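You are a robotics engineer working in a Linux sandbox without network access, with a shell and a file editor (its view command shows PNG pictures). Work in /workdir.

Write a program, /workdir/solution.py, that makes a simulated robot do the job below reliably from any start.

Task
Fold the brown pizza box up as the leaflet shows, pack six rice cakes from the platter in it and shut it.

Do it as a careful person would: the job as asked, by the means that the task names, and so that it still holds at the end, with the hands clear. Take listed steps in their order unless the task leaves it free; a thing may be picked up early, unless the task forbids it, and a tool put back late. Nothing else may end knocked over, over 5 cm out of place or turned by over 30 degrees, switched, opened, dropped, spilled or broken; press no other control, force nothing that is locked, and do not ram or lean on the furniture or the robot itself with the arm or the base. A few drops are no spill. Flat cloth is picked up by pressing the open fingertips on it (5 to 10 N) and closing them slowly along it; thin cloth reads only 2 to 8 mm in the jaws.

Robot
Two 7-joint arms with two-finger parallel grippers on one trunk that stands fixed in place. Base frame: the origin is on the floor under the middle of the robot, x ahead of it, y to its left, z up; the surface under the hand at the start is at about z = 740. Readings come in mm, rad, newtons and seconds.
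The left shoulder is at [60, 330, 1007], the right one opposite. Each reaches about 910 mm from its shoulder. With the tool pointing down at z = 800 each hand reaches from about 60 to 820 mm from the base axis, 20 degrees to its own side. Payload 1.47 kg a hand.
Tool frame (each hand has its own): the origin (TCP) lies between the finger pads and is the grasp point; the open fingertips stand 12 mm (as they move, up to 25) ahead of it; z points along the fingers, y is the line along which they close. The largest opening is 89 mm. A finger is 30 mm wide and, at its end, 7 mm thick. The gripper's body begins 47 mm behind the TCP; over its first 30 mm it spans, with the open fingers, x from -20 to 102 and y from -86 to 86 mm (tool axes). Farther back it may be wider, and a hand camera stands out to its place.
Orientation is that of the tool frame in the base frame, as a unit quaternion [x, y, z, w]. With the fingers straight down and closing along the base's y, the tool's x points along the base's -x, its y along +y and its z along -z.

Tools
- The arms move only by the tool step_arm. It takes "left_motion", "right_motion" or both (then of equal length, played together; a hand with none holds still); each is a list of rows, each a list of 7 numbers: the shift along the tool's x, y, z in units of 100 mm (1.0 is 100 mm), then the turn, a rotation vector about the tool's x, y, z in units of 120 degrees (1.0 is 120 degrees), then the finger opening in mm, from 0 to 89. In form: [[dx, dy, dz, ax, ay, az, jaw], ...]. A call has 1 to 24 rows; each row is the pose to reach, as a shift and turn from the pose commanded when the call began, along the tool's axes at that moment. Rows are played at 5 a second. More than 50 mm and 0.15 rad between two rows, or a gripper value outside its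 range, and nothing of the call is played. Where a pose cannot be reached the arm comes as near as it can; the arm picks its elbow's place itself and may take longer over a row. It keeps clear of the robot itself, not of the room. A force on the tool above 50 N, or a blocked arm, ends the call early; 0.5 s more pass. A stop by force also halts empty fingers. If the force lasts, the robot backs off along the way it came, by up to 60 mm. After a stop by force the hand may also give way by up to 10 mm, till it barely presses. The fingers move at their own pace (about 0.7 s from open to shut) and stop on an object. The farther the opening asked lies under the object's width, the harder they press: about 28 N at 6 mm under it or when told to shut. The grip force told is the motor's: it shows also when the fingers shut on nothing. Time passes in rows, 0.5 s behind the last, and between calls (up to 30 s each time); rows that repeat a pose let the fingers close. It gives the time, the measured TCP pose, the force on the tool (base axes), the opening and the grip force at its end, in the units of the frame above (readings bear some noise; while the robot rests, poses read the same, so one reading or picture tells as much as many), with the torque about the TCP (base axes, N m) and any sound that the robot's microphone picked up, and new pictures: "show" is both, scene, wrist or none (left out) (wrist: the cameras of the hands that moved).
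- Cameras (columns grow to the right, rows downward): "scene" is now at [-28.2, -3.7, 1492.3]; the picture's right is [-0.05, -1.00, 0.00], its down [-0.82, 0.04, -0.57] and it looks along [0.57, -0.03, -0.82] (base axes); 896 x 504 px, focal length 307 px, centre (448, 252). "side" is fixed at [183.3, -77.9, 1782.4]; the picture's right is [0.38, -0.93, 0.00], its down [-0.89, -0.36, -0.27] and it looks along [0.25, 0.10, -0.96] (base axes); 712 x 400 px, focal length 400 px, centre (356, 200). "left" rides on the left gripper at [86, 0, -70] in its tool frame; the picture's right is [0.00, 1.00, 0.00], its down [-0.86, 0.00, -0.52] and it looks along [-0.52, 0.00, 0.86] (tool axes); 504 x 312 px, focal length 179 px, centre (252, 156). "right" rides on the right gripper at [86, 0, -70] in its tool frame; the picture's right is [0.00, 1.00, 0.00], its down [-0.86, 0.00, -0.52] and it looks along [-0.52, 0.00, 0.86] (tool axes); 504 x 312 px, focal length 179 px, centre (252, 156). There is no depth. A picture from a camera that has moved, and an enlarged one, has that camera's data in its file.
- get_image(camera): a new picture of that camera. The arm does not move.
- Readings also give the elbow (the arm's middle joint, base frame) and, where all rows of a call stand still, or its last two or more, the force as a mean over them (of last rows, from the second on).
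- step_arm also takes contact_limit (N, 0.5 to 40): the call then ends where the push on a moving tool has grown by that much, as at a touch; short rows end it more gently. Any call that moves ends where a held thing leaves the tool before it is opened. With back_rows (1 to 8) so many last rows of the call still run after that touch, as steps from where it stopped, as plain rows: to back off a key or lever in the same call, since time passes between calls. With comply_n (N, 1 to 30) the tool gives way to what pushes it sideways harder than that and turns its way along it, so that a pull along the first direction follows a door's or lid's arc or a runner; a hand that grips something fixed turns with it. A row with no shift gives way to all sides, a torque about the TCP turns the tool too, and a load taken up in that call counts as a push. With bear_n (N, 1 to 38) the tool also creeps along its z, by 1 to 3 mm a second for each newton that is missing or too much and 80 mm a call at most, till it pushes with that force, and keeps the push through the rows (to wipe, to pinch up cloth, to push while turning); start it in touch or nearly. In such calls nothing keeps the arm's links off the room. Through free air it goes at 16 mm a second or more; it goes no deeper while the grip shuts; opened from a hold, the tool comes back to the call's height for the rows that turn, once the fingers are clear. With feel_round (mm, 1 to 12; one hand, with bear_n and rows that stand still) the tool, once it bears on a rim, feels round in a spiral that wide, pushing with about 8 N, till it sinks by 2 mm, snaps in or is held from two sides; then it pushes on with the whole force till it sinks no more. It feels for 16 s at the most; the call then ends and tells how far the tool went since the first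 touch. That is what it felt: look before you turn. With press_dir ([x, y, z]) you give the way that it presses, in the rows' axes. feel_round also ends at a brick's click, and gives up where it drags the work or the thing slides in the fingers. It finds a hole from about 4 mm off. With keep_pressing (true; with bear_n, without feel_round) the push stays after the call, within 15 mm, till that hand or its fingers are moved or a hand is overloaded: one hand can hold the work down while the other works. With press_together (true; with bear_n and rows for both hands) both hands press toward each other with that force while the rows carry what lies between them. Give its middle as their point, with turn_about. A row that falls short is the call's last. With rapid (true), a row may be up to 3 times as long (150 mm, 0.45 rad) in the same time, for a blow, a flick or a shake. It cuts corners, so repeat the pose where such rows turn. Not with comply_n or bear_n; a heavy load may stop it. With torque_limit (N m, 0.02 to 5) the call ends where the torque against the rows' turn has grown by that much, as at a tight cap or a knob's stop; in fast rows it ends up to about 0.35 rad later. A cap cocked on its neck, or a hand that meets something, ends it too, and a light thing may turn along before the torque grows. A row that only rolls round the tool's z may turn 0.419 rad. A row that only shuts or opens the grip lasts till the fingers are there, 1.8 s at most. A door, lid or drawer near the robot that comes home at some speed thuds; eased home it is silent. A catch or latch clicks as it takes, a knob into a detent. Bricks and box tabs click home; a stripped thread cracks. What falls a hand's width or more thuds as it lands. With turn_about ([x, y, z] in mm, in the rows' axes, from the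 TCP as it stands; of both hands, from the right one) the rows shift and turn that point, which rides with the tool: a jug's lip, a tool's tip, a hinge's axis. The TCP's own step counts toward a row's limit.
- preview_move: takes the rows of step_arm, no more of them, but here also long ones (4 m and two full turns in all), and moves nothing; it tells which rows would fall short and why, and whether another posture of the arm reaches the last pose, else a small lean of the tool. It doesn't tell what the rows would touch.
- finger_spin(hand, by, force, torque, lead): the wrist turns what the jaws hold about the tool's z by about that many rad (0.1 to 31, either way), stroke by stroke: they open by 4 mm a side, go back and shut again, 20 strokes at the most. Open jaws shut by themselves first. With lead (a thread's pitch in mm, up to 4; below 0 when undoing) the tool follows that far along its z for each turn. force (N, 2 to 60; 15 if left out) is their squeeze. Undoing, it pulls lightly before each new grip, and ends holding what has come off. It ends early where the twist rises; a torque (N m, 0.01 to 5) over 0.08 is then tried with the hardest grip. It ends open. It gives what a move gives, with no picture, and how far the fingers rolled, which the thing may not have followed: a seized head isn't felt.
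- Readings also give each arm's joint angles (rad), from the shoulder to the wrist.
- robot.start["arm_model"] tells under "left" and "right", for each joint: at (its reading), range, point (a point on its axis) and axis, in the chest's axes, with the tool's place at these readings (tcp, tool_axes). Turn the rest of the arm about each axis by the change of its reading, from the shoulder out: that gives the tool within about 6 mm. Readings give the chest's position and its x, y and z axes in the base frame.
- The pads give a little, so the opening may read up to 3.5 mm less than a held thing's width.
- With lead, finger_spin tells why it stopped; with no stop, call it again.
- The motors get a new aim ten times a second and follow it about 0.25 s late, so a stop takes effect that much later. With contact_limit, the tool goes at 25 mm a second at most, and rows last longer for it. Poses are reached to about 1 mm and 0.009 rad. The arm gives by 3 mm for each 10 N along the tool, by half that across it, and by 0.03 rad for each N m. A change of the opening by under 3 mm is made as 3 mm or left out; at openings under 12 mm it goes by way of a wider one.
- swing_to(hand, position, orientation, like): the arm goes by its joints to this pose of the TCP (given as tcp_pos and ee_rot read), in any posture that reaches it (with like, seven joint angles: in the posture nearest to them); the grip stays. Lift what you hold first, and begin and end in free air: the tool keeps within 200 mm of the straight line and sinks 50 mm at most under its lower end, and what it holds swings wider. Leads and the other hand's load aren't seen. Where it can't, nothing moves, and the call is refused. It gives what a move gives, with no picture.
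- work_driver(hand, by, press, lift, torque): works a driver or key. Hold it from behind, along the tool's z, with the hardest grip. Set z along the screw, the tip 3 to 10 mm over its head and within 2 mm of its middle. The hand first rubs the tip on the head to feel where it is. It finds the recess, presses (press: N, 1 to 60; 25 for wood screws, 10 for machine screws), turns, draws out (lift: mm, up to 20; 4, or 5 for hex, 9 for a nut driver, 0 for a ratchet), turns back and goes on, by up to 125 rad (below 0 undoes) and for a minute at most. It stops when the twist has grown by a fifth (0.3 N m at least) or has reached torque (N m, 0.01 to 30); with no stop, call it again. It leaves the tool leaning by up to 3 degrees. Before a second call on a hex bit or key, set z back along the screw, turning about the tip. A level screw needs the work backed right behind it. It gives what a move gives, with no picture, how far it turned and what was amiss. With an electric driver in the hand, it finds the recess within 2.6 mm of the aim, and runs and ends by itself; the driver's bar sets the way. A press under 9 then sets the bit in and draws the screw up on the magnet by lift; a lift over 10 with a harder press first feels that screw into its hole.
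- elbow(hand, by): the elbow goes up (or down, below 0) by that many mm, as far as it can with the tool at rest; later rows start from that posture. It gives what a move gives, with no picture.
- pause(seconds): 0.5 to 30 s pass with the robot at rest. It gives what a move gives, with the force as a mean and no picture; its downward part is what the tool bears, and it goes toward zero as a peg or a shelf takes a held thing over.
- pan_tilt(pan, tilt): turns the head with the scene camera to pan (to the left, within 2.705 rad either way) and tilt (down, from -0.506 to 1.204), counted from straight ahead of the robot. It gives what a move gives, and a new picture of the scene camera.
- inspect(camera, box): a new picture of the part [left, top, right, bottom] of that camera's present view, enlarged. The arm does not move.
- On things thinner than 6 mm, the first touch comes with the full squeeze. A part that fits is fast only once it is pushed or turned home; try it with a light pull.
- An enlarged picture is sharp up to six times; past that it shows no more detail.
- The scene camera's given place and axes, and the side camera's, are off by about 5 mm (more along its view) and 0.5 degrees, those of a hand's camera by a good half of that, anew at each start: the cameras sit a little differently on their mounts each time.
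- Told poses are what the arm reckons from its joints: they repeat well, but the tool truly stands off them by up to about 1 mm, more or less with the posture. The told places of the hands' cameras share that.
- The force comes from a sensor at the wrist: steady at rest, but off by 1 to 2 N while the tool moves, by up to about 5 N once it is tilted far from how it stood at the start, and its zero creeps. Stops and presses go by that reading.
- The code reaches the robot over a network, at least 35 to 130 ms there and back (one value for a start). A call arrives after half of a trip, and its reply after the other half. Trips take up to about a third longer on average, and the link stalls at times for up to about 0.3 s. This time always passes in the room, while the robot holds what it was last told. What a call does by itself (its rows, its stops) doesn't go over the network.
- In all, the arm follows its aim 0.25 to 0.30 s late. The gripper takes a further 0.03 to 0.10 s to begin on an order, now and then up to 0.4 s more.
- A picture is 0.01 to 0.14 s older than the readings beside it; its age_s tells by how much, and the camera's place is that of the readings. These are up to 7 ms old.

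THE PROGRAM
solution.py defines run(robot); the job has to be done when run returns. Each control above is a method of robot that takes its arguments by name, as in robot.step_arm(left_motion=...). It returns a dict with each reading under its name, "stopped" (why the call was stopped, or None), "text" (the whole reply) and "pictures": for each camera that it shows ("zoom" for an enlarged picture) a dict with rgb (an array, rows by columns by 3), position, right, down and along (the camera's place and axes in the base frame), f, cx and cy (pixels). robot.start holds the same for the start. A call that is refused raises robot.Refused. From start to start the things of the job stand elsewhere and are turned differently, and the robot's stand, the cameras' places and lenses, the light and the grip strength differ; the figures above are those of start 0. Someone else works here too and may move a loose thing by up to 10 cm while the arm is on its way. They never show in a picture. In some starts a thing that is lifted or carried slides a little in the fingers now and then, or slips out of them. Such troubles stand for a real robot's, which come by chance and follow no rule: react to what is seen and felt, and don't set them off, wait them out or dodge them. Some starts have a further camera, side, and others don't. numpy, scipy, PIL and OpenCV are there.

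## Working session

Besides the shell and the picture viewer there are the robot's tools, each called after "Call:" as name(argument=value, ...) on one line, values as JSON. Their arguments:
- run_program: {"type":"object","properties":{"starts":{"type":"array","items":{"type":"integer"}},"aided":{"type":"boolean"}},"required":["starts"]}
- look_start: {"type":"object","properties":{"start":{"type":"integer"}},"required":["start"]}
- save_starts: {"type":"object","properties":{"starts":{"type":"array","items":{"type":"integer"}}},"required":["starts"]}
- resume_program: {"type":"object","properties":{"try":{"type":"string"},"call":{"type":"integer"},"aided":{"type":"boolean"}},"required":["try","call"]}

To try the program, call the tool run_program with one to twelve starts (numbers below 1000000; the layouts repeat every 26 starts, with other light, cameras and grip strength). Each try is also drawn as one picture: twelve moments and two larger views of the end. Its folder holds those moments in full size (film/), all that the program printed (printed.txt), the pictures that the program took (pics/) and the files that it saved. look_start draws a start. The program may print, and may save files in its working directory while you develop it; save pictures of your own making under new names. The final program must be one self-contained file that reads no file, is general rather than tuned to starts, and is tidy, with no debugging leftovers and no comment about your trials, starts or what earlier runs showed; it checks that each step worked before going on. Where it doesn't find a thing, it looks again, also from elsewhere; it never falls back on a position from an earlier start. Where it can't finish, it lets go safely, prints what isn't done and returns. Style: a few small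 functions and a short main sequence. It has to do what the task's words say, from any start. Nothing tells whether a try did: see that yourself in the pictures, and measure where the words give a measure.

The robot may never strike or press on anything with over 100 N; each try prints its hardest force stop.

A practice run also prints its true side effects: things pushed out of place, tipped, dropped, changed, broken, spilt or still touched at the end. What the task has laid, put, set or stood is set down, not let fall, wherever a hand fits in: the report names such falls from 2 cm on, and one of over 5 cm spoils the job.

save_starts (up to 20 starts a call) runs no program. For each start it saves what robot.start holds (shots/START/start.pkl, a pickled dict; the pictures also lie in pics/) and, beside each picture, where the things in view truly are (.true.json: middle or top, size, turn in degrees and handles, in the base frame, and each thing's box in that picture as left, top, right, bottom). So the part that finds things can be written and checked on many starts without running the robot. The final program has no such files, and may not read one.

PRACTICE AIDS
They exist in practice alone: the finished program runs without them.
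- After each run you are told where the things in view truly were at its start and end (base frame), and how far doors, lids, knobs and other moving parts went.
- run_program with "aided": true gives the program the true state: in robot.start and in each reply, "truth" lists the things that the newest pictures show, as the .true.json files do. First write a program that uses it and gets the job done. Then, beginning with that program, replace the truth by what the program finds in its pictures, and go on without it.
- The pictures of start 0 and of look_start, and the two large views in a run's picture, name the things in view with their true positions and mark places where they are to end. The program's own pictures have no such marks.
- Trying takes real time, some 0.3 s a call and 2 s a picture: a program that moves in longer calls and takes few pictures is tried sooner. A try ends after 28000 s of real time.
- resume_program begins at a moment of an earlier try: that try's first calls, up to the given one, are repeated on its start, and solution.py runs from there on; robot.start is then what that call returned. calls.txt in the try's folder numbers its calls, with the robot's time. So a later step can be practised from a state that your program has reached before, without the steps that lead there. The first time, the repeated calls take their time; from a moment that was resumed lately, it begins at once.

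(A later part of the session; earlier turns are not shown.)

Call:
run_program(starts=[281,245,307,333,271,297,302,310,277,306,359,336], aided=true)

```text
start 281: the program ran to its end; ended at 199 s after 110 calls; force stops 0; side effects: gift box is still touched; picture: runs/037_start281/film.png
truly, at the start (base frame, mm): brown pizza box middle [500.0, 16.0, 741.0], turned 0.0 degrees; rice cake middle [500.0, -268.0, 758.0], turned -94.0 degrees; brown pizza box inside top [500.0, 18.0, 743.0], turned 0.0 degrees; rice cake middle [500.0, -342.0, 758.0], turned -94.0 degrees; rice cake middle [425.0, -268.0, 758.0], turned -87.0 degrees; rice cake middle [575.0, -342.0, 758.0], turned -89.0 degrees; rice cake middle [575.0, -268.0, 758.0], turned -89.0 degrees; rice cake middle [425.0, -342.0, 758.0], turned -87.0 degrees; brown pizza box left side middle [388.0, 16.0, 741.0], turned to 0.0 degrees (shut 90.0, open 0.0); brown pizza box front wall middle [500.0, -100.0, 741.0], turned to -0.0 degrees (shut 90.0, open 0.0); brown pizza box left front ear middle [388.0, -101.0, 741.0], turned to -0.0 degrees (shut 90.0, open 0.0); brown pizza box wall top middle [500.0, -129.0, 741.0], turned to -0.0 degrees (shut 90.0, open 0.0); brown pizza box back wall middle [500.0, 133.0, 741.0], turned to -0.0 degrees (shut 90.0, open 0.0); brown pizza box right side middle [612.0, 16.0, 741.0], turned to 0.0 degrees (shut 90.0, open 0.0); brown pizza box inner wall middle [500.0, -157.0, 741.0], turned to 0.0 degrees (shut 90.0, open 0.0); brown pizza box left back ear middle [389.0, 133.0, 741.0], turned to 0.0 degrees (shut 90.0, open 0.0)
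truly, at the end (base frame, mm): brown pizza box middle [414.0, 17.0, 741.0], turned 0.0 degrees; rice cake middle [500.0, -268.0, 758.0], turned -94.0 degrees; brown pizza box inside top [414.0, 18.0, 743.0], turned 0.0 degrees; rice cake middle [500.0, -342.0, 758.0], turned -94.0 degrees; rice cake middle [425.0, -268.0, 758.0], turned -87.0 degrees; rice cake middle [575.0, -342.0, 758.0], turned -89.0 degrees; rice cake middle [575.0, -268.0, 758.0], turned -89.0 degrees; rice cake middle [425.0, -342.0, 758.0], turned -87.0 degrees; brown pizza box left front ear middle [355.0, -70.0, 769.0], turned to 91.6 degrees (shut 90.0, open 0.0); brown pizza box right back ear middle [475.0, 105.0, 769.0], turned to 89.8 degrees (shut 90.0, open 0.0); brown pizza box back wall middle [415.0, 133.0, 741.0], turned to 0.0 degrees (shut 90.0, open 0.0); brown pizza box left back ear middle [355.0, 106.0, 768.0], turned to 89.2 degrees (shut 90.0, open 0.0); brown pizza box left side middle [326.0, 17.0, 767.0], turned to 86.0 degrees (shut 90.0, open 0.0); brown pizza box right side middle [503.0, 16.0, 767.0], turned to 85.5 degrees (shut 90.0, open 0.0); brown pizza box front wall middle [414.0, -100.0, 742.0], turned to 0.0 degrees (shut 90.0, open 0.0); brown pizza box wall top middle [414.0, -128.0, 742.0], turned to -0.0 degrees (shut 90.0, open 0.0)
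truly, parts that move: brown pizza box left side turns from 90 (shut) to 0 (open) degrees: 0 at the start, 0 to 150 on the way, 86 at the end; brown pizza box front wall turns from 90 (shut) to 0 (open) degrees: -0 at the start, -0 to 0.8 on the way, 0 at the end; brown pizza box left front ear turns from 90 (shut) to 0 (open) degrees: -0 at the start, -41.7 to 169.1 on the way, 91.6 at the end; brown pizza box wall top turns from 90 (shut) to 0 (open) degrees: -0 at the start, -0 to -0 on the way, -0 at the end; brown pizza box back wall turns from 90 (shut) to 0 (open) degrees: -0 at the start, -0 to 14 on the way, 0 at the end; brown pizza box right side turns from 90 (shut) to 0 (open) degrees: 0 at the start, 0 to 146.7 on the way, 85.5 at the end; brown pizza box inner wall turns from 90 (shut) to 0 (open) degrees: 0 at the start, 0 to 0 on the way, -0 at the end; brown pizza box left back ear turns from 90 (shut) to 0 (open) degrees: 0 at the start, -41.7 to 169.6 on the way, 89.2 at the end

start 245: the program ran to its end; ended at 196 s after 110 calls; force stops 0; side effects: gift box is still touched; picture: runs/037_start245/film.png
truly, at the start (base frame, mm): brown pizza box middle [500.0, 66.0, 741.0], turned 0.0 degrees; rice cake middle [425.0, -292.0, 758.0], turned -87.0 degrees; brown pizza box inside top [500.0, 68.0, 743.0], turned 0.0 degrees; rice cake middle [575.0, -292.0, 758.0], turned -89.0 degrees; rice cake middle [500.0, -292.0, 758.0], turned -94.0 degrees; rice cake middle [425.0, -218.0, 758.0], turned -87.0 degrees; rice cake middle [500.0, -218.0, 758.0], turned -94.0 degrees; rice cake middle [575.0, -218.0, 758.0], turned -89.0 degrees; brown pizza box front wall middle [500.0, -50.0, 741.0], turned to -0.0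 degrees (shut 90.0, open 0.0); brown pizza box left side middle [388.0, 66.0, 741.0], turned to 0.0 degrees (shut 90.0, open 0.0); brown pizza box left front ear middle [388.0, -51.0, 741.0], turned to -0.0 degrees (shut 90.0, open 0.0); brown pizza box wall top middle [500.0, -79.0, 741.0], turned to -0.0 degrees (shut 90.0, open 0.0); brown pizza box inner wall middle [500.0, -107.0, 741.0], turned to 0.0 degrees (shut 90.0, open 0.0); brown pizza box right side middle [612.0, 66.0, 741.0], turned to 0.0 degrees (shut 90.0, open 0.0); brown pizza box right front ear middle [612.0, -51.0, 741.0], turned to -0.0 degrees (shut 90.0, open 0.0); brown pizza box back wall middle [500.0, 183.0, 741.0], turned to -0.0 degrees (shut 90.0, open 0.0)
truly, at the end (base frame, mm): brown pizza box middle [414.0, 62.0, 741.0], turned 0.0 degrees; rice cake middle [425.0, -292.0, 758.0], turned -87.0 degrees; brown pizza box inside top [414.0, 64.0, 743.0], turned 0.0 degrees; rice cake middle [575.0, -292.0, 758.0], turned -89.0 degrees; rice cake middle [500.0, -292.0, 758.0], turned -94.0 degrees; rice cake middle [425.0, -218.0, 758.0], turned -87.0 degrees; rice cake middle [500.0, -218.0, 758.0], turned -94.0 degrees; rice cake middle [575.0, -218.0, 758.0], turned -89.0 degrees; brown pizza box left front ear middle [355.0, -26.0, 768.0], turned to 88.9 degrees (shut 90.0, open 0.0); brown pizza box back wall middle [415.0, 179.0, 741.0], turned to 0.0 degrees (shut 90.0, open 0.0); brown pizza box right back ear middle [476.0, 150.0, 769.0], turned to 90.0 degrees (shut 90.0, open 0.0); brown pizza box left back ear middle [355.0, 151.0, 768.0], turned to 89.9 degrees (shut 90.0, open 0.0); brown pizza box left side middle [326.0, 63.0, 767.0], turned to 86.2 degrees (shut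 90.0, open 0.0); brown pizza box right side middle [503.0, 61.0, 767.0], turned to 84.4 degrees (shut 90.0, open 0.0); brown pizza box front wall middle [414.0, -55.0, 742.0], turned to 0.0 degrees (shut 90.0, open 0.0); brown pizza box wall top middle [413.0, -83.0, 742.0], turned to 0.0 degrees (shut 90.0, open 0.0)
truly, parts that move: brown pizza box front wall turns from 90 (shut) to 0 (open) degrees: -0 at the start, -0 to 0.8 on the way, 0 at the end; brown pizza box left side turns from 90 (shut) to 0 (open) degrees: 0 at the start, 0 to 148.2 on the way, 86.2 at the end; brown pizza box left front ear turns from 90 (shut) to 0 (open) degrees: -0 at the start, -34.3 to 169.6 on the way, 88.9 at the end; brown pizza box wall top turns from 90 (shut) to 0 (open) degrees: -0 at the start, -0 to -0 on the way, 0 at the end; brown pizza box inner wall turns from 90 (shut) to 0 (open) degrees: 0 at the start, 0 to 0 on the way, -0 at the end; brown pizza box right side turns from 90 (shut) to 0 (open) degrees: 0 at the start, 0 to 147 on the way, 84.4 at the end; brown pizza box right front ear turns from 90 (shut) to 0 (open) degrees: -0 at the start, -28.8 to 171.3 on the way, 90.2 at the end; brown pizza box back wall turns from 90 (shut) to 0 (open) degrees: -0 at the start, -0 to 14 on the way, 0 at the end

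start 307: the program ran to its end; ended at 196 s after 110 calls; force stops 0; side effects: gift box is still touched; picture: runs/037_start307/film.png
truly, at the start (base frame, mm): brown pizza box middle [500.0, 16.0, 741.0], turned 0.0 degrees; rice cake middle [500.0, -268.0, 758.0], turned -94.0 degrees; brown pizza box inside top [500.0, 18.0, 743.0], turned 0.0 degrees; rice cake middle [500.0, -342.0, 758.0], turned -94.0 degrees; rice cake middle [425.0, -268.0, 758.0], turned -87.0 degrees; rice cake middle [575.0, -342.0, 758.0], turned -89.0 degrees; rice cake middle [575.0, -268.0, 758.0], turned -89.0 degrees; rice cake middle [425.0, -342.0, 758.0], turned -87.0 degrees; platter middle [500.0, -305.0, 746.0], turned -90.0 degrees; brown pizza box left side middle [388.0, 16.0, 741.0], turned to 0.0 degrees (shut 90.0, open 0.0); brown pizza box left back ear middle [389.0, 133.0, 741.0], turned to 0.0 degrees (shut 90.0, open 0.0); brown pizza box left front ear middle [388.0, -101.0, 741.0], turned to -0.0 degrees (shut 90.0, open 0.0); brown pizza box back wall middle [500.0, 133.0, 741.0], turned to -0.0 degrees (shut 90.0, open 0.0); rice bowl middle [420.0, -750.0, 768.0], turned 0.0 degrees; brown pizza box front wall middle [500.0, -100.0, 741.0], turned to -0.0 degrees (shut 90.0, open 0.0); steel cup middle [280.0, -720.0, 779.0], turned 0.0 degrees
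truly, at the end (base frame, mm): brown pizza box middle [417.0, 15.0, 741.0], turned 0.0 degrees; rice cake middle [500.0, -268.0, 758.0], turned -94.0 degrees; brown pizza box inside top [417.0, 17.0, 743.0], turned 0.0 degrees; rice cake middle [500.0, -342.0, 758.0], turned -94.0 degrees; rice cake middle [425.0, -268.0, 758.0], turned -87.0 degrees; rice cake middle [575.0, -342.0, 758.0], turned -89.0 degrees; rice cake middle [575.0, -268.0, 758.0], turned -89.0 degrees; rice cake middle [425.0, -342.0, 758.0], turned -87.0 degrees; brown pizza box left front ear middle [357.0, -73.0, 770.0], turned to 90.5 degrees (shut 90.0, open 0.0); brown pizza box back wall middle [417.0, 132.0, 741.0], turned to 0.0 degrees (shut 90.0, open 0.0); brown pizza box right back ear middle [477.0, 103.0, 769.0], turned to 90.4 degrees (shut 90.0, open 0.0); brown pizza box left back ear middle [355.0, 104.0, 769.0], turned to 88.8 degrees (shut 90.0, open 0.0); brown pizza box left side middle [327.0, 15.0, 767.0], turned to 83.9 degrees (shut 90.0, open 0.0); brown pizza box right side middle [505.0, 15.0, 767.0], turned to 85.3 degrees (shut 90.0, open 0.0); brown pizza box front wall middle [417.0, -101.0, 742.0], turned to 0.0 degrees (shut 90.0, open 0.0); brown pizza box wall top middle [417.0, -130.0, 742.0], turned to 0.0 degrees (shut 90.0, open 0.0)
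truly, parts that move: brown pizza box left side turns from 90 (shut) to 0 (open) degrees: 0 at the start, 0 to 148.1 on the way, 83.9 at the end; brown pizza box left back ear turns from 90 (shut) to 0 (open) degrees: 0 at the start, -33.8 to 169.6 on the way, 88.8 at the end; brown pizza box left front ear turns from 90 (shut) to 0 (open) degrees: -0 at the start, -33.8 to 172 on the way, 90.5 at the end; brown pizza box back wall turns from 90 (shut) to 0 (open) degrees: -0 at the start, -0.1 to 13.9 on the way, 0 at the end; brown pizza box front wall turns from 90 (shut) to 0 (open) degrees: -0 at the start, -0 to 0.7 on the way, 0 at the end; brown pizza box lid turns from 90 (shut) to 0 (open) degrees: 0 at the start, 0 to 0 on the way, -0 at the end; brown pizza box right lid wing turns from 90 (shut) to 0 (open) degrees: 0 at the start, 0 to 1.3 on the way, 1.3 at the end; brown pizza box left lid wing turns from 90 (shut) to 0 (open) degrees: 0 at the start, 0 to 0 on the way, 0 at the end

start 333: the program ran to its end; ended at 205 s after 111 calls; force stops 0; side effects: gift box is still touched; picture: runs/037_start333/film.png
truly, at the start (base frame, mm): brown pizza box middle [500.0, 16.0, 741.0], turned 0.0 degrees; rice cake middle [500.0, -268.0, 758.0], turned -94.0 degrees; brown pizza box inside top [500.0, 18.0, 743.0], turned 0.0 degrees; rice cake middle [500.0, -342.0, 758.0], turned -94.0 degrees; rice cake middle [425.0, -268.0, 758.0], turned -87.0 degrees; rice cake middle [575.0, -342.0, 758.0], turned -89.0 degrees; rice cake middle [575.0, -268.0, 758.0], turned -89.0 degrees; rice cake middle [425.0, -342.0, 758.0], turned -87.0 degrees; platter middle [500.0, -305.0, 746.0], turned -90.0 degrees; brown pizza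 box left side middle [388.0, 16.0, 741.0], turned to 0.0 degrees (shut 90.0, open 0.0); brown pizza box back wall middle [500.0, 133.0, 741.0], turned to -0.0 degrees (shut 90.0, open 0.0); brown pizza box left back ear middle [389.0, 133.0, 741.0], turned to 0.0 degrees (shut 90.0, open 0.0); brown pizza box front wall middle [500.0, -100.0, 741.0], turned to -0.0 degrees (shut 90.0, open 0.0); brown pizza box left front ear middle [388.0, -101.0, 741.0], turned to -0.0 degrees (shut 90.0, open 0.0); brown pizza box right side middle [612.0, 16.0, 741.0], turned to 0.0 degrees (shut 90.0, open 0.0); brown pizza box wall top middle [500.0, -129.0, 741.0], turned to -0.0 degrees (shut 90.0, open 0.0)
truly, at the end (base frame, mm): brown pizza box middle [417.0, 12.0, 741.0], turned -1.0 degrees; rice cake middle [500.0, -268.0, 758.0], turned -94.0 degrees; brown pizza box inside top [417.0, 14.0, 743.0], turned -1.0 degrees; rice cake middle [500.0, -342.0, 758.0], turned -94.0 degrees; rice cake middle [425.0, -268.0, 758.0], turned -87.0 degrees; rice cake middle [575.0, -342.0, 758.0], turned -89.0 degrees; rice cake middle [575.0, -268.0, 758.0], turned -89.0 degrees; rice cake middle [425.0, -342.0, 758.0], turned -87.0 degrees; brown pizza box left front ear middle [356.0, -74.0, 768.0], turned to 92.3 degrees (shut 90.0, open 0.0); brown pizza box right back ear middle [478.0, 100.0, 768.0], turned to 89.9 degrees (shut 90.0, open 0.0); brown pizza box back wall middle [418.0, 129.0, 741.0], turned to 0.0 degrees (shut 90.0, open 0.0); brown pizza box left back ear middle [357.0, 102.0, 768.0], turned to 88.9 degrees (shut 90.0, open 0.0); brown pizza box left side middle [328.0, 13.0, 767.0], turned to 86.1 degrees (shut 90.0, open 0.0); brown pizza box right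 side middle [505.0, 11.0, 767.0], turned to 86.1 degrees (shut 90.0, open 0.0); brown pizza box front wall middle [415.0, -104.0, 742.0], turned to 0.0 degrees (shut 90.0, open 0.0); brown pizza box wall top middle [415.0, -133.0, 742.0], turned to 0.0 degrees (shut 90.0, open 0.0)
truly, parts that move: brown pizza box left side turns from 90 (shut) to 0 (open) degrees: 0 at the start, 0 to 148.4 on the way, 86.1 at the end; brown pizza box back wall turns from 90 (shut) to 0 (open) degrees: -0 at the start, -0.1 to 14 on the way, 0 at the end; brown pizza box left back ear turns from 90 (shut) to 0 (open) degrees: 0 at the start, -35 to 169.8 on the way, 88.9 at the end; brown pizza box front wall turns from 90 (shut) to 0 (open) degrees: -0 at the start, -0 to 0.8 on the way, 0 at the end; brown pizza box left front ear turns from 90 (shut) to 0 (open) degrees: -0 at the start, -35 to 170.4 on the way, 92.3 at the end; brown pizza box right side turns from 90 (shut) to 0 (open) degrees: 0 at the start, 0 to 145.9 on the way, 86.1 at the end; brown pizza box wall top turns from 90 (shut) to 0 (open) degrees: -0 at the start, -0 to -0 on the way, 0 at the end; brown pizza box lid turns from 90 (shut) to 0 (open) degrees: 0 at the start, 0 to 0.1 on the way, -0 at the end

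start 271: the program ran to its end; ended at 201 s after 109 calls; force stops 0; side effects: gift box is still touched; picture: runs/037_start271/film.png
truly, at the start (base frame, mm): brown pizza box middle [500.0, 66.0, 741.0], turned 0.0 degrees; rice cake middle [425.0, -292.0, 758.0], turned -87.0 degrees; brown pizza box inside top [500.0, 68.0, 743.0], turned 0.0 degrees; rice cake middle [575.0, -292.0, 758.0], turned -89.0 degrees; rice cake middle [500.0, -292.0, 758.0], turned -94.0 degrees; rice cake middle [425.0, -218.0, 758.0], turned -87.0 degrees; rice cake middle [500.0, -218.0, 758.0], turned -94.0 degrees; rice cake middle [575.0, -218.0, 758.0], turned -89.0 degrees; brown pizza box left side middle [388.0, 66.0, 741.0], turned to 0.0 degrees (shut 90.0, open 0.0); brown pizza box left front ear middle [388.0, -51.0, 741.0], turned to -0.0 degrees (shut 90.0, open 0.0); platter middle [500.0, -255.0, 746.0], turned -90.0 degrees; brown pizza box left back ear middle [389.0, 183.0, 741.0], turned to 0.0 degrees (shut 90.0, open 0.0); brown pizza box front wall middle [500.0, -50.0, 741.0], turned to -0.0 degrees (shut 90.0, open 0.0); brown pizza box wall top middle [500.0, -79.0, 741.0], turned to -0.0 degrees (shut 90.0, open 0.0); brown pizza box back wall middle [500.0, 183.0, 741.0], turned to -0.0 degrees (shut 90.0, open 0.0); brown pizza box inner wall middle [500.0, -107.0, 741.0], turned to 0.0 degrees (shut 90.0, open 0.0)
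truly, at the end (base frame, mm): brown pizza box middle [414.0, 63.0, 741.0], turned 0.0 degrees; rice cake middle [425.0, -292.0, 758.0], turned -87.0 degrees; brown pizza box inside top [414.0, 65.0, 743.0], turned 0.0 degrees; rice cake middle [575.0, -292.0, 758.0], turned -89.0 degrees; rice cake middle [500.0, -292.0, 758.0], turned -94.0 degrees; rice cake middle [425.0, -218.0, 758.0], turned -87.0 degrees; rice cake middle [500.0, -218.0, 758.0], turned -94.0 degrees; rice cake middle [575.0, -218.0, 758.0], turned -89.0 degrees; brown pizza box left front ear middle [355.0, -25.0, 768.0], turned to 89.5 degrees (shut 90.0, open 0.0); brown pizza box back wall middle [414.0, 180.0, 741.0], turned to 0.0 degrees (shut 90.0, open 0.0); brown pizza box right back ear middle [475.0, 151.0, 769.0], turned to 89.8 degrees (shut 90.0, open 0.0); brown pizza box left back ear middle [354.0, 152.0, 768.0], turned to 89.6 degrees (shut 90.0, open 0.0); brown pizza box left side middle [326.0, 63.0, 767.0], turned to 87.5 degrees (shut 90.0, open 0.0); brown pizza box right side middle [503.0, 63.0, 767.0], turned to 83.7 degrees (shut 90.0, open 0.0); brown pizza box front wall middle [413.0, -54.0, 742.0], turned to 0.0 degrees (shut 90.0, open 0.0); brown pizza box wall top middle [413.0, -82.0, 742.0], turned to 0.0 degrees (shut 90.0, open 0.0)
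truly, parts that move: brown pizza box left side turns from 90 (shut) to 0 (open) degrees: 0 at the start, 0 to 147.8 on the way, 87.5 at the end; brown pizza box left front ear turns from 90 (shut) to 0 (open) degrees: -0 at the start, -32.4 to 169.6 on the way, 89.5 at the end; brown pizza box left back ear turns from 90 (shut) to 0 (open) degrees: 0 at the start, -32.3 to 170.1 on the way, 89.6 at the end; brown pizza box front wall turns from 90 (shut) to 0 (open) degrees: -0 at the start, -0 to 1 on the way, 0 at the end; brown pizza box wall top turns from 90 (shut) to 0 (open) degrees: -0 at the start, -0 to -0 on the way, 0 at the end; brown pizza box back wall turns from 90 (shut) to 0 (open) degrees: -0 at the start, -0 to 13.9 on the way, 0 at the end; brown pizza box inner wall turns from 90 (shut) to 0 (open) degrees: 0 at the start, 0 to 0 on the way, 0 at the end; brown pizza box lid turns from 90 (shut) to 0 (open) degrees: 0 at the start, 0 to 0 on the way, -0 at the end

start 297: the program ran to its end; ended at 194 s after 109 calls; force stops 0; side effects: gift box is still touched; picture: runs/037_start297/film.png
truly, at the start (base frame, mm): brown pizza box middle [500.0, 66.0, 741.0], turned 0.0 degrees; rice cake middle [425.0, -292.0, 758.0], turned -87.0 degrees; brown pizza box inside top [500.0, 68.0, 743.0], turned 0.0 degrees; rice cake middle [575.0, -292.0, 758.0], turned -89.0 degrees; rice cake middle [500.0, -292.0, 758.0], turned -94.0 degrees; rice cake middle [425.0, -218.0, 758.0], turned -87.0 degrees; rice cake middle [500.0, -218.0, 758.0], turned -94.0 degrees; rice cake middle [575.0, -218.0, 758.0], turned -89.0 degrees; brown pizza box left side middle [388.0, 66.0, 741.0], turned to 0.0 degrees (shut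 90.0, open 0.0); brown pizza box back wall middle [500.0, 183.0, 741.0], turned to -0.0 degrees (shut 90.0, open 0.0); brown pizza box front wall middle [500.0, -50.0, 741.0], turned to -0.0 degrees (shut 90.0, open 0.0); brown pizza box left back ear middle [389.0, 183.0, 741.0], turned to 0.0 degrees (shut 90.0, open 0.0); brown pizza box left front ear middle [388.0, -51.0, 741.0], turned to -0.0 degrees (shut 90.0, open 0.0); brown pizza box wall top middle [500.0, -79.0, 741.0], turned to -0.0 degrees (shut 90.0, open 0.0); brown pizza box right side middle [612.0, 66.0, 741.0], turned to 0.0 degrees (shut 90.0, open 0.0); platter middle [500.0, -255.0, 746.0], turned -90.0 degrees
truly, at the end (base frame, mm): brown pizza box middle [414.0, 62.0, 741.0], turned 0.0 degrees; rice cake middle [425.0, -292.0, 758.0], turned -87.0 degrees; brown pizza box inside top [414.0, 64.0, 743.0], turned 0.0 degrees; rice cake middle [575.0, -292.0, 758.0], turned -89.0 degrees; rice cake middle [500.0, -292.0, 758.0], turned -94.0 degrees; rice cake middle [425.0, -218.0, 758.0], turned -87.0 degrees; rice cake middle [500.0, -218.0, 758.0], turned -94.0 degrees; rice cake middle [575.0, -218.0, 758.0], turned -89.0 degrees; brown pizza box left front ear middle [354.0, -26.0, 769.0], turned to 88.7 degrees (shut 90.0, open 0.0); brown pizza box back wall middle [414.0, 179.0, 741.0], turned to 0.0 degrees (shut 90.0, open 0.0); brown pizza box right back ear middle [476.0, 149.0, 769.0], turned to 92.0 degrees (shut 90.0, open 0.0); brown pizza box left back ear middle [354.0, 149.0, 769.0], turned to 93.0 degrees (shut 90.0, open 0.0); brown pizza box left side middle [325.0, 63.0, 767.0], turned to 85.7 degrees (shut 90.0, open 0.0); brown pizza box right side middle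 [503.0, 62.0, 767.0], turned to 83.6 degrees (shut 90.0, open 0.0); brown pizza box front wall middle [413.0, -55.0, 742.0], turned to 0.0 degrees (shut 90.0, open 0.0); brown pizza box wall top middle [413.0, -83.0, 742.0], turned to -0.0 degrees (shut 90.0, open 0.0)
truly, parts that move: brown pizza box left side turns from 90 (shut) to 0 (open) degrees: 0 at the start, 0 to 149.6 on the way, 85.7 at the end; brown pizza box back wall turns from 90 (shut) to 0 (open) degrees: -0 at the start, -0 to 13.9 on the way, 0 at the end; brown pizza box front wall turns from 90 (shut) to 0 (open) degrees: -0 at the start, -0 to 0.8 on the way, 0 at the end; brown pizza box left back ear turns from 90 (shut) to 0 (open) degrees: 0 at the start, -40 to 172 on the way, 93 at the end; brown pizza box left front ear turns from 90 (shut) to 0 (open) degrees: -0 at the start, -40.1 to 169.2 on the way, 88.7 at the end; brown pizza box wall top turns from 90 (shut) to 0 (open) degrees: -0 at the start, -0 to -0 on the way, -0 at the end; brown pizza box right side turns from 90 (shut) to 0 (open) degrees: 0 at the start, 0 to 148.4 on the way, 83.6 at the end; brown pizza box lid turns from 90 (shut) to 0 (open) degrees: 0 at the start, 0 to 0 on the way, -0 at the end

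start 302: the program ran to its end; ended at 206 s after 110 calls; force stops 0; side effects: gift box is still touched; picture: runs/037_start302/film.png
truly, at the start (base frame, mm): brown pizza box middle [500.0, 16.0, 741.0], turned 0.0 degrees; rice cake middle [575.0, -268.0, 758.0], turned -89.0 degrees; brown pizza box inside top [500.0, 18.0, 743.0], turned 0.0 degrees; rice cake middle [425.0, -342.0, 758.0], turned -87.0 degrees; rice cake middle [575.0, -342.0, 758.0], turned -89.0 degrees; rice cake middle [500.0, -268.0, 758.0], turned -94.0 degrees; rice cake middle [425.0, -268.0, 758.0], turned -87.0 degrees; rice cake middle [500.0, -342.0, 758.0], turned -94.0 degrees; brown pizza box left side middle [388.0, 16.0, 741.0], turned to 0.0 degrees (shut 90.0, open 0.0); brown pizza box back wall middle [500.0, 133.0, 741.0], turned to -0.0 degrees (shut 90.0, open 0.0); brown pizza box left back ear middle [389.0, 133.0, 741.0], turned to 0.0 degrees (shut 90.0, open 0.0); brown pizza box front wall middle [500.0, -100.0, 741.0], turned to -0.0 degrees (shut 90.0, open 0.0); brown pizza box right side middle [612.0, 16.0, 741.0], turned to 0.0 degrees (shut 90.0, open 0.0); brown pizza box left front ear middle [388.0, -101.0, 741.0], turned to -0.0 degrees (shut 90.0, open 0.0); brown pizza box right back ear middle [611.0, 133.0, 741.0], turned to 0.0 degrees (shut 90.0, open 0.0); brown pizza box wall top middle [500.0, -129.0, 741.0], turned to -0.0 degrees (shut 90.0, open 0.0)
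truly, at the end (base frame, mm): brown pizza box middle [417.0, 18.0, 741.0], turned 0.0 degrees; rice cake middle [575.0, -268.0, 758.0], turned -89.0 degrees; brown pizza box inside top [417.0, 19.0, 743.0], turned 0.0 degrees; rice cake middle [425.0, -342.0, 758.0], turned -87.0 degrees; rice cake middle [575.0, -342.0, 758.0], turned -89.0 degrees; rice cake middle [500.0, -268.0, 758.0], turned -94.0 degrees; rice cake middle [425.0, -268.0, 758.0], turned -87.0 degrees; rice cake middle [500.0, -342.0, 758.0], turned -94.0 degrees; brown pizza box left front ear middle [357.0, -70.0, 769.0], turned to 90.6 degrees (shut 90.0, open 0.0); brown pizza box back wall middle [417.0, 134.0, 741.0], turned to 0.0 degrees (shut 90.0, open 0.0); brown pizza box right back ear middle [477.0, 105.0, 768.0], turned to 92.5 degrees (shut 90.0, open 0.0); brown pizza box left back ear middle [356.0, 106.0, 769.0], turned to 89.2 degrees (shut 90.0, open 0.0); brown pizza box left side middle [328.0, 17.0, 767.0], turned to 84.2 degrees (shut 90.0, open 0.0); brown pizza box right side middle [505.0, 18.0, 767.0], turned to 85.9 degrees (shut 90.0, open 0.0); brown pizza box front wall middle [417.0, -99.0, 742.0], turned to 0.0 degrees (shut 90.0, open 0.0); brown pizza box wall top middle [417.0, -128.0, 742.0], turned to -0.0 degrees (shut 90.0, open 0.0)
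truly, parts that move: brown pizza box left side turns from 90 (shut) to 0 (open) degrees: 0 at the start, 0 to 147.2 on the way, 84.2 at the end; brown pizza box back wall turns from 90 (shut) to 0 (open) degrees: -0 at the start, -0.1 to 13.8 on the way, 0 at the end; brown pizza box left back ear turns from 90 (shut) to 0 (open) degrees: 0 at the start, -29.8 to 169.5 on the way, 89.2 at the end; brown pizza box front wall turns from 90 (shut) to 0 (open) degrees: -0 at the start, -0 to 1 on the way, 0 at the end; brown pizza box right side turns from 90 (shut) to 0 (open) degrees: 0 at the start, 0 to 146.8 on the way, 85.9 at the end; brown pizza box left front ear turns from 90 (shut) to 0 (open) degrees: -0 at the start, -29.8 to 172 on the way, 90.6 at the end; brown pizza box right back ear turns from 90 (shut) to 0 (open) degrees: 0 at the start, -28 to 170.8 on the way, 92.5 at the end; brown pizza box wall top turns from 90 (shut) to 0 (open) degrees: -0 at the start, -0 to -0 on the way, -0 at the end

start 310: the program ran to its end; ended at 198 s after 110 calls; force stops 0; side effects: gift box is still touched; picture: runs/037_start310/film.png
truly, at the start (base frame, mm): brown pizza box middle [500.0, 66.0, 741.0], turned 0.0 degrees; rice cake middle [425.0, -292.0, 758.0], turned -87.0 degrees; brown pizza box inside top [500.0, 68.0, 743.0], turned 0.0 degrees; rice cake middle [500.0, -218.0, 758.0], turned -94.0 degrees; rice cake middle [575.0, -292.0, 758.0], turned -89.0 degrees; rice cake middle [425.0, -218.0, 758.0], turned -87.0 degrees; rice cake middle [500.0, -292.0, 758.0], turned -94.0 degrees; rice cake middle [575.0, -218.0, 758.0], turned -89.0 degrees; platter middle [500.0, -255.0, 746.0], turned -90.0 degrees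; brown pizza box left side middle [388.0, 66.0, 741.0], turned to 0.0 degrees (shut 90.0, open 0.0); brown pizza box back wall middle [500.0, 183.0, 741.0], turned to -0.0 degrees (shut 90.0, open 0.0); brown pizza box left back ear middle [389.0, 183.0, 741.0], turned to 0.0 degrees (shut 90.0, open 0.0); brown pizza box front wall middle [500.0, -50.0, 741.0], turned to -0.0 degrees (shut 90.0, open 0.0); brown pizza box left front ear middle [388.0, -51.0, 741.0], turned to -0.0 degrees (shut 90.0, open 0.0); brown pizza box right side middle [612.0, 66.0, 741.0], turned to 0.0 degrees (shut 90.0, open 0.0); brown pizza box wall top middle [500.0, -79.0, 741.0], turned to -0.0 degrees (shut 90.0, open 0.0)
truly, at the end (base frame, mm): brown pizza box middle [414.0, 63.0, 741.0], turned 0.0 degrees; rice cake middle [425.0, -292.0, 758.0], turned -87.0 degrees; brown pizza box inside top [414.0, 64.0, 743.0], turned 0.0 degrees; rice cake middle [500.0, -218.0, 758.0], turned -94.0 degrees; rice cake middle [575.0, -292.0, 758.0], turned -89.0 degrees; rice cake middle [425.0, -218.0, 758.0], turned -87.0 degrees; rice cake middle [500.0, -292.0, 758.0], turned -94.0 degrees; rice cake middle [575.0, -218.0, 758.0], turned -89.0 degrees; brown pizza box left front ear middle [354.0, -25.0, 769.0], turned to 91.2 degrees (shut 90.0, open 0.0); brown pizza box right back ear middle [475.0, 149.0, 769.0], turned to 92.6 degrees (shut 90.0, open 0.0); brown pizza box back wall middle [414.0, 179.0, 741.0], turned to 0.0 degrees (shut 90.0, open 0.0); brown pizza box left back ear middle [354.0, 151.0, 769.0], turned to 90.2 degrees (shut 90.0, open 0.0); brown pizza box left side middle [325.0, 63.0, 767.0], turned to 85.5 degrees (shut 90.0, open 0.0); brown pizza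 box right side middle [503.0, 62.0, 767.0], turned to 84.7 degrees (shut 90.0, open 0.0); brown pizza box front wall middle [413.0, -54.0, 742.0], turned to 0.0 degrees (shut 90.0, open 0.0); brown pizza box wall top middle [413.0, -83.0, 742.0], turned to -0.0 degrees (shut 90.0, open 0.0)
truly, parts that move: brown pizza box left side turns from 90 (shut) to 0 (open) degrees: 0 at the start, 0 to 146.8 on the way, 85.5 at the end; brown pizza box back wall turns from 90 (shut) to 0 (open) degrees: -0 at the start, -0 to 13.7 on the way, 0 at the end; brown pizza box left back ear turns from 90 (shut) to 0 (open) degrees: 0 at the start, -27.9 to 169.2 on the way, 90.2 at the end; brown pizza box front wall turns from 90 (shut) to 0 (open) degrees: -0 at the start, -0 to 0.7 on the way, 0 at the end; brown pizza box left front ear turns from 90 (shut) to 0 (open) degrees: -0 at the start, -27.9 to 172 on the way, 91.2 at the end; brown pizza box right side turns from 90 (shut) to 0 (open) degrees: 0 at the start, 0 to 148.5 on the way, 84.7 at the end; brown pizza box wall top turns from 90 (shut) to 0 (open) degrees: -0 at the start, -0 to -0 on the way, -0 at the end; brown pizza box lid turns from 90 (shut) to 0 (open) degrees: 0 at the start, 0 to 0 on the way, -0 at the end

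start 277: the program ran to its end; ended at 185 s after 95 calls; force stops 0; side effects: gift box is still touched; picture: runs/037_start277/film.png
truly, at the start (base frame, mm): brown pizza box middle [550.0, 66.0, 741.0], turned 0.0 degrees; rice cake middle [475.0, -292.0, 758.0], turned -87.0 degrees; brown pizza box inside top [550.0, 68.0, 743.0], turned 0.0 degrees; rice cake middle [625.0, -292.0, 758.0], turned -89.0 degrees; rice cake middle [550.0, -218.0, 758.0], turned -94.0 degrees; rice cake middle [625.0, -218.0, 758.0], turned -89.0 degrees; rice cake middle [550.0, -292.0, 758.0], turned -94.0 degrees; rice cake middle [475.0, -218.0, 758.0], turned -87.0 degrees; brown pizza box left side middle [438.0, 66.0, 741.0], turned to 0.0 degrees (shut 90.0, open 0.0); brown pizza box left back ear middle [439.0, 183.0, 741.0], turned to 0.0 degrees (shut 90.0, open 0.0); brown pizza box left front ear middle [438.0, -51.0, 741.0], turned to -0.0 degrees (shut 90.0, open 0.0); brown pizza box back wall middle [550.0, 183.0, 741.0], turned to -0.0 degrees (shut 90.0, open 0.0); brown pizza box front wall middle [550.0, -50.0, 741.0], turned to -0.0 degrees (shut 90.0, open 0.0); platter middle [550.0, -255.0, 746.0], turned -90.0 degrees; brown pizza box wall top middle [550.0, -79.0, 741.0], turned to -0.0 degrees (shut 90.0, open 0.0); brown pizza box right side middle [662.0, 66.0, 741.0], turned to 0.0 degrees (shut 90.0, open 0.0)
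truly, at the end (base frame, mm): brown pizza box middle [416.0, 64.0, 741.0], turned 2.0 degrees; rice cake middle [475.0, -292.0, 758.0], turned -87.0 degrees; brown pizza box inside top [416.0, 66.0, 743.0], turned 2.0 degrees; rice cake middle [625.0, -292.0, 758.0], turned -89.0 degrees; rice cake middle [550.0, -218.0, 758.0], turned -94.0 degrees; rice cake middle [625.0, -218.0, 758.0], turned -89.0 degrees; rice cake middle [550.0, -292.0, 758.0], turned -94.0 degrees; rice cake middle [475.0, -218.0, 758.0], turned -87.0 degrees; brown pizza box left front ear middle [360.0, -26.0, 769.0], turned to 88.9 degrees (shut 90.0, open 0.0); brown pizza box back wall middle [411.0, 181.0, 741.0], turned to 0.0 degrees (shut 90.0, open 0.0); brown pizza box right back ear middle [473.0, 155.0, 769.0], turned to 90.1 degrees (shut 90.0, open 0.0); brown pizza box left back ear middle [352.0, 149.0, 769.0], turned to 92.9 degrees (shut 90.0, open 0.0); brown pizza box left side middle [327.0, 61.0, 767.0], turned to 85.6 degrees (shut 90.0, open 0.0); brown pizza box right side middle [504.0, 68.0, 767.0], turned to 85.7 degrees (shut 90.0, open 0.0); brown pizza box front wall middle [420.0, -52.0, 742.0], turned to 0.0 degrees (shut 90.0, open 0.0); brown pizza box wall top middle [421.0, -81.0, 742.0], turned to -0.0 degrees (shut 90.0, open 0.0)
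truly, parts that move: brown pizza box left side turns from 90 (shut) to 0 (open) degrees: 0 at the start, 0 to 146.6 on the way, 85.6 at the end; brown pizza box left back ear turns from 90 (shut) to 0 (open) degrees: 0 at the start, -27.9 to 171.1 on the way, 92.9 at the end; brown pizza box left front ear turns from 90 (shut) to 0 (open) degrees: -0 at the start, -27.9 to 169.6 on the way, 88.9 at the end; brown pizza box back wall turns from 90 (shut) to 0 (open) degrees: -0 at the start, -0 to 13.8 on the way, 0 at the end; brown pizza box front wall turns from 90 (shut) to 0 (open) degrees: -0 at the start, -0 to 0.7 on the way, 0 at the end; brown pizza box wall top turns from 90 (shut) to 0 (open) degrees: -0 at the start, -0 to -0 on the way, -0 at the end; brown pizza box right side turns from 90 (shut) to 0 (open) degrees: 0 at the start, 0 to 146.6 on the way, 85.7 at the end; brown pizza box lid turns from 90 (shut) to 0 (open) degrees: 0 at the start, 0 to 0 on the way, -0 at the end

start 306: the program ran to its end; ended at 195 s after 96 calls; force stops 0; side effects: gift box is still touched; picture: runs/037_start306/film.png
truly, at the start (base frame, mm): brown pizza box middle [550.0, 66.0, 741.0], turned 0.0 degrees; rice cake middle [625.0, -292.0, 758.0], turned -89.0 degrees; brown pizza box inside top [550.0, 68.0, 743.0], turned 0.0 degrees; rice cake middle [625.0, -218.0, 758.0], turned -89.0 degrees; rice cake middle [550.0, -292.0, 758.0], turned -94.0 degrees; rice cake middle [475.0, -292.0, 758.0], turned -87.0 degrees; rice cake middle [550.0, -218.0, 758.0], turned -94.0 degrees; rice cake middle [475.0, -218.0, 758.0], turned -87.0 degrees; platter middle [550.0, -255.0, 746.0], turned -90.0 degrees; brown pizza box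 left side middle [438.0, 66.0, 741.0], turned to 0.0 degrees (shut 90.0, open 0.0); brown pizza box left front ear middle [438.0, -51.0, 741.0], turned to -0.0 degrees (shut 90.0, open 0.0); brown pizza box left back ear middle [439.0, 183.0, 741.0], turned to 0.0 degrees (shut 90.0, open 0.0); brown pizza box front wall middle [550.0, -50.0, 741.0], turned to -0.0 degrees (shut 90.0, open 0.0); brown pizza box wall top middle [550.0, -79.0, 741.0], turned to -0.0 degrees (shut 90.0, open 0.0); brown pizza box inner wall middle [550.0, -107.0, 741.0], turned to 0.0 degrees (shut 90.0, open 0.0); brown pizza box back wall middle [550.0, 183.0, 741.0], turned to -0.0 degrees (shut 90.0, open 0.0)
truly, at the end (base frame, mm): brown pizza box middle [416.0, 63.0, 741.0], turned 1.0 degrees; rice cake middle [625.0, -292.0, 758.0], turned -89.0 degrees; brown pizza box inside top [415.0, 65.0, 743.0], turned 1.0 degrees; rice cake middle [625.0, -218.0, 758.0], turned -89.0 degrees; rice cake middle [550.0, -292.0, 758.0], turned -94.0 degrees; rice cake middle [475.0, -292.0, 758.0], turned -87.0 degrees; rice cake middle [550.0, -218.0, 758.0], turned -94.0 degrees; rice cake middle [475.0, -218.0, 758.0], turned -87.0 degrees; brown pizza box left front ear middle [359.0, -27.0, 768.0], turned to 89.7 degrees (shut 90.0, open 0.0); brown pizza box right back ear middle [474.0, 151.0, 768.0], turned to 92.9 degrees (shut 90.0, open 0.0); brown pizza box left back ear middle [354.0, 149.0, 768.0], turned to 92.7 degrees (shut 90.0, open 0.0); brown pizza box back wall middle [413.0, 180.0, 741.0], turned to 0.0 degrees (shut 90.0, open 0.0); brown pizza box left side middle [328.0, 61.0, 767.0], turned to 86.6 degrees (shut 90.0, open 0.0); brown pizza box right side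 middle [504.0, 65.0, 767.0], turned to 86.5 degrees (shut 90.0, open 0.0); brown pizza box front wall middle [418.0, -54.0, 742.0], turned to 0.0 degrees (shut 90.0, open 0.0); brown pizza box wall top middle [419.0, -82.0, 742.0], turned to -0.0 degrees (shut 90.0, open 0.0)
truly, parts that move: brown pizza box left side turns from 90 (shut) to 0 (open) degrees: 0 at the start, 0 to 146.7 on the way, 86.6 at the end; brown pizza box left front ear turns from 90 (shut) to 0 (open) degrees: -0 at the start, -27.9 to 169.8 on the way, 89.7 at the end; brown pizza box left back ear turns from 90 (shut) to 0 (open) degrees: 0 at the start, -27.9 to 171.7 on the way, 92.7 at the end; brown pizza box front wall turns from 90 (shut) to 0 (open) degrees: -0 at the start, -0 to 1 on the way, 0 at the end; brown pizza box wall top turns from 90 (shut) to 0 (open) degrees: -0 at the start, -0 to -0 on the way, -0 at the end; brown pizza box inner wall turns from 90 (shut) to 0 (open) degrees: 0 at the start, 0 to 0 on the way, -0 at the end; brown pizza box back wall turns from 90 (shut) to 0 (open) degrees: -0 at the start, -0 to 13.9 on the way, 0 at the end; brown pizza box lid turns from 90 (shut) to 0 (open) degrees: 0 at the start, 0 to 0 on the way, 0 at the end

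start 359: the program ran to its end; ended at 205 s after 110 calls; force stops 0; side effects: gift box is still touched; picture: runs/037_start359/film.png
truly, at the start (base frame, mm): brown pizza box middle [500.0, 16.0, 741.0], turned 0.0 degrees; rice cake middle [500.0, -268.0, 758.0], turned -94.0 degrees; brown pizza box inside top [500.0, 18.0, 743.0], turned 0.0 degrees; rice cake middle [500.0, -342.0, 758.0], turned -94.0 degrees; rice cake middle [425.0, -268.0, 758.0], turned -87.0 degrees; rice cake middle [575.0, -342.0, 758.0], turned -89.0 degrees; rice cake middle [575.0, -268.0, 758.0], turned -89.0 degrees; rice cake middle [425.0, -342.0, 758.0], turned -87.0 degrees; brown pizza box left side middle [388.0, 16.0, 741.0], turned to 0.0 degrees (shut 90.0, open 0.0); brown pizza box front wall middle [500.0, -100.0, 741.0], turned to -0.0 degrees (shut 90.0, open 0.0); platter middle [500.0, -305.0, 746.0], turned -90.0 degrees; brown pizza box left front ear middle [388.0, -101.0, 741.0], turned to -0.0 degrees (shut 90.0, open 0.0); brown pizza box wall top middle [500.0, -129.0, 741.0], turned to -0.0 degrees (shut 90.0, open 0.0); brown pizza box inner wall middle [500.0, -157.0, 741.0], turned to 0.0 degrees (shut 90.0, open 0.0); brown pizza box right side middle [612.0, 16.0, 741.0], turned to 0.0 degrees (shut 90.0, open 0.0); brown pizza box back wall middle [500.0, 133.0, 741.0], turned to -0.0 degrees (shut 90.0, open 0.0)
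truly, at the end (base frame, mm): brown pizza box middle [416.0, 14.0, 741.0], turned 0.0 degrees; rice cake middle [500.0, -268.0, 758.0], turned -94.0 degrees; brown pizza box inside top [416.0, 15.0, 743.0], turned 0.0 degrees; rice cake middle [500.0, -342.0, 758.0], turned -94.0 degrees; rice cake middle [425.0, -268.0, 758.0], turned -87.0 degrees; rice cake middle [575.0, -342.0, 758.0], turned -89.0 degrees; rice cake middle [575.0, -268.0, 758.0], turned -89.0 degrees; rice cake middle [425.0, -342.0, 758.0], turned -87.0 degrees; brown pizza box left front ear middle [357.0, -75.0, 769.0], turned to 88.8 degrees (shut 90.0, open 0.0); brown pizza box back wall middle [417.0, 130.0, 741.0], turned to 0.0 degrees (shut 90.0, open 0.0); brown pizza box left back ear middle [356.0, 101.0, 769.0], turned to 92.5 degrees (shut 90.0, open 0.0); brown pizza box right back ear middle [478.0, 102.0, 769.0], turned to 90.1 degrees (shut 90.0, open 0.0); brown pizza box left side middle [328.0, 14.0, 767.0], turned to 85.6 degrees (shut 90.0, open 0.0); brown pizza box right side middle [505.0, 13.0, 767.0], turned to 84.4 degrees (shut 90.0, open 0.0); brown pizza box front wall middle [416.0, -103.0, 742.0], turned to 0.0 degrees (shut 90.0, open 0.0); brown pizza box wall top middle [416.0, -132.0, 742.0], turned to 0.0 degrees (shut 90.0, open 0.0)
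truly, parts that move: brown pizza box left side turns from 90 (shut) to 0 (open) degrees: 0 at the start, 0 to 148.9 on the way, 85.6 at the end; brown pizza box front wall turns from 90 (shut) to 0 (open) degrees: -0 at the start, -0 to 0.7 on the way, 0 at the end; brown pizza box left front ear turns from 90 (shut) to 0 (open) degrees: -0 at the start, -37.5 to 169.6 on the way, 88.8 at the end; brown pizza box wall top turns from 90 (shut) to 0 (open) degrees: -0 at the start, -0 to -0 on the way, 0 at the end; brown pizza box inner wall turns from 90 (shut) to 0 (open) degrees: 0 at the start, 0 to 0 on the way, 0 at the end; brown pizza box right side turns from 90 (shut) to 0 (open) degrees: 0 at the start, 0 to 146.7 on the way, 84.4 at the end; brown pizza box back wall turns from 90 (shut) to 0 (open) degrees: -0 at the start, -0 to 13.9 on the way, 0 at the end; brown pizza box lid turns from 90 (shut) to 0 (open) degrees: 0 at the start, 0 to 0 on the way, -0 at the end

start 336: the program ran to its end; ended at 198 s after 111 calls; force stops 0; side effects: gift box is still touched; picture: runs/037_start336/film.png
truly, at the start (base frame, mm): brown pizza box middle [500.0, 66.0, 741.0], turned 0.0 degrees; rice cake middle [425.0, -292.0, 758.0], turned -87.0 degrees; brown pizza box inside top [500.0, 68.0, 743.0], turned 0.0 degrees; rice cake middle [500.0, -218.0, 758.0], turned -94.0 degrees; rice cake middle [575.0, -292.0, 758.0], turned -89.0 degrees; rice cake middle [425.0, -218.0, 758.0], turned -87.0 degrees; rice cake middle [500.0, -292.0, 758.0], turned -94.0 degrees; rice cake middle [575.0, -218.0, 758.0], turned -89.0 degrees; brown pizza box back wall middle [500.0, 183.0, 741.0], turned to -0.0 degrees (shut 90.0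, open 0.0); brown pizza box left side middle [388.0, 66.0, 741.0], turned to 0.0 degrees (shut 90.0, open 0.0); brown pizza box right side middle [612.0, 66.0, 741.0], turned to 0.0 degrees (shut 90.0, open 0.0); brown pizza box left back ear middle [389.0, 183.0, 741.0], turned to 0.0 degrees (shut 90.0, open 0.0); brown pizza box front wall middle [500.0, -50.0, 741.0], turned to -0.0 degrees (shut 90.0, open 0.0); brown pizza box right back ear middle [611.0, 183.0, 741.0], turned to 0.0 degrees (shut 90.0, open 0.0); brown pizza box wall top middle [500.0, -79.0, 741.0], turned to -0.0 degrees (shut 90.0, open 0.0); brown pizza box left front ear middle [388.0, -51.0, 741.0], turned to -0.0 degrees (shut 90.0, open 0.0)
truly, at the end (base frame, mm): brown pizza box middle [413.0, 64.0, 741.0], turned 0.0 degrees; rice cake middle [425.0, -292.0, 758.0], turned -87.0 degrees; brown pizza box inside top [413.0, 66.0, 743.0], turned 0.0 degrees; rice cake middle [500.0, -218.0, 758.0], turned -94.0 degrees; rice cake middle [575.0, -292.0, 758.0], turned -89.0 degrees; rice cake middle [425.0, -218.0, 758.0], turned -87.0 degrees; rice cake middle [500.0, -292.0, 758.0], turned -94.0 degrees; rice cake middle [575.0, -218.0, 758.0], turned -89.0 degrees; brown pizza box left front ear middle [353.0, -24.0, 769.0], turned to 90.1 degrees (shut 90.0, open 0.0); brown pizza box back wall middle [413.0, 181.0, 741.0], turned to 0.0 degrees (shut 90.0, open 0.0); brown pizza box right back ear middle [474.0, 152.0, 769.0], turned to 89.6 degrees (shut 90.0, open 0.0); brown pizza box left back ear middle [352.0, 153.0, 769.0], turned to 89.3 degrees (shut 90.0, open 0.0); brown pizza box left side middle [324.0, 64.0, 767.0], turned to 85.2 degrees (shut 90.0, open 0.0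); brown pizza box right side middle [502.0, 64.0, 767.0], turned to 84.8 degrees (shut 90.0, open 0.0); brown pizza box front wall middle [412.0, -53.0, 742.0], turned to 0.0 degrees (shut 90.0, open 0.0); brown pizza box wall top middle [412.0, -81.0, 742.0], turned to -0.0 degrees (shut 90.0, open 0.0)
truly, parts that move: brown pizza box back wall turns from 90 (shut) to 0 (open) degrees: -0 at the start, -0 to 13.8 on the way, 0 at the end; brown pizza box left side turns from 90 (shut) to 0 (open) degrees: 0 at the start, 0 to 147.8 on the way, 85.2 at the end; brown pizza box right side turns from 90 (shut) to 0 (open) degrees: 0 at the start, 0 to 147.1 on the way, 84.8 at the end; brown pizza box left back ear turns from 90 (shut) to 0 (open) degrees: 0 at the start, -32.6 to 170.1 on the way, 89.3 at the end; brown pizza box front wall turns from 90 (shut) to 0 (open) degrees: -0 at the start, -0 to 0.9 on the way, 0 at the end; brown pizza box right back ear turns from 90 (shut) to 0 (open) degrees: 0 at the start, -29.2 to 171.6 on the way, 89.6 at the end; brown pizza box wall top turns from 90 (shut) to 0 (open) degrees: -0 at the start, -0 to -0 on the way, -0 at the end; brown pizza box left front ear turns from 90 (shut) to 0 (open) degrees: -0 at the start, -32.7 to 171.3 on the way, 90.1 at the end
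```

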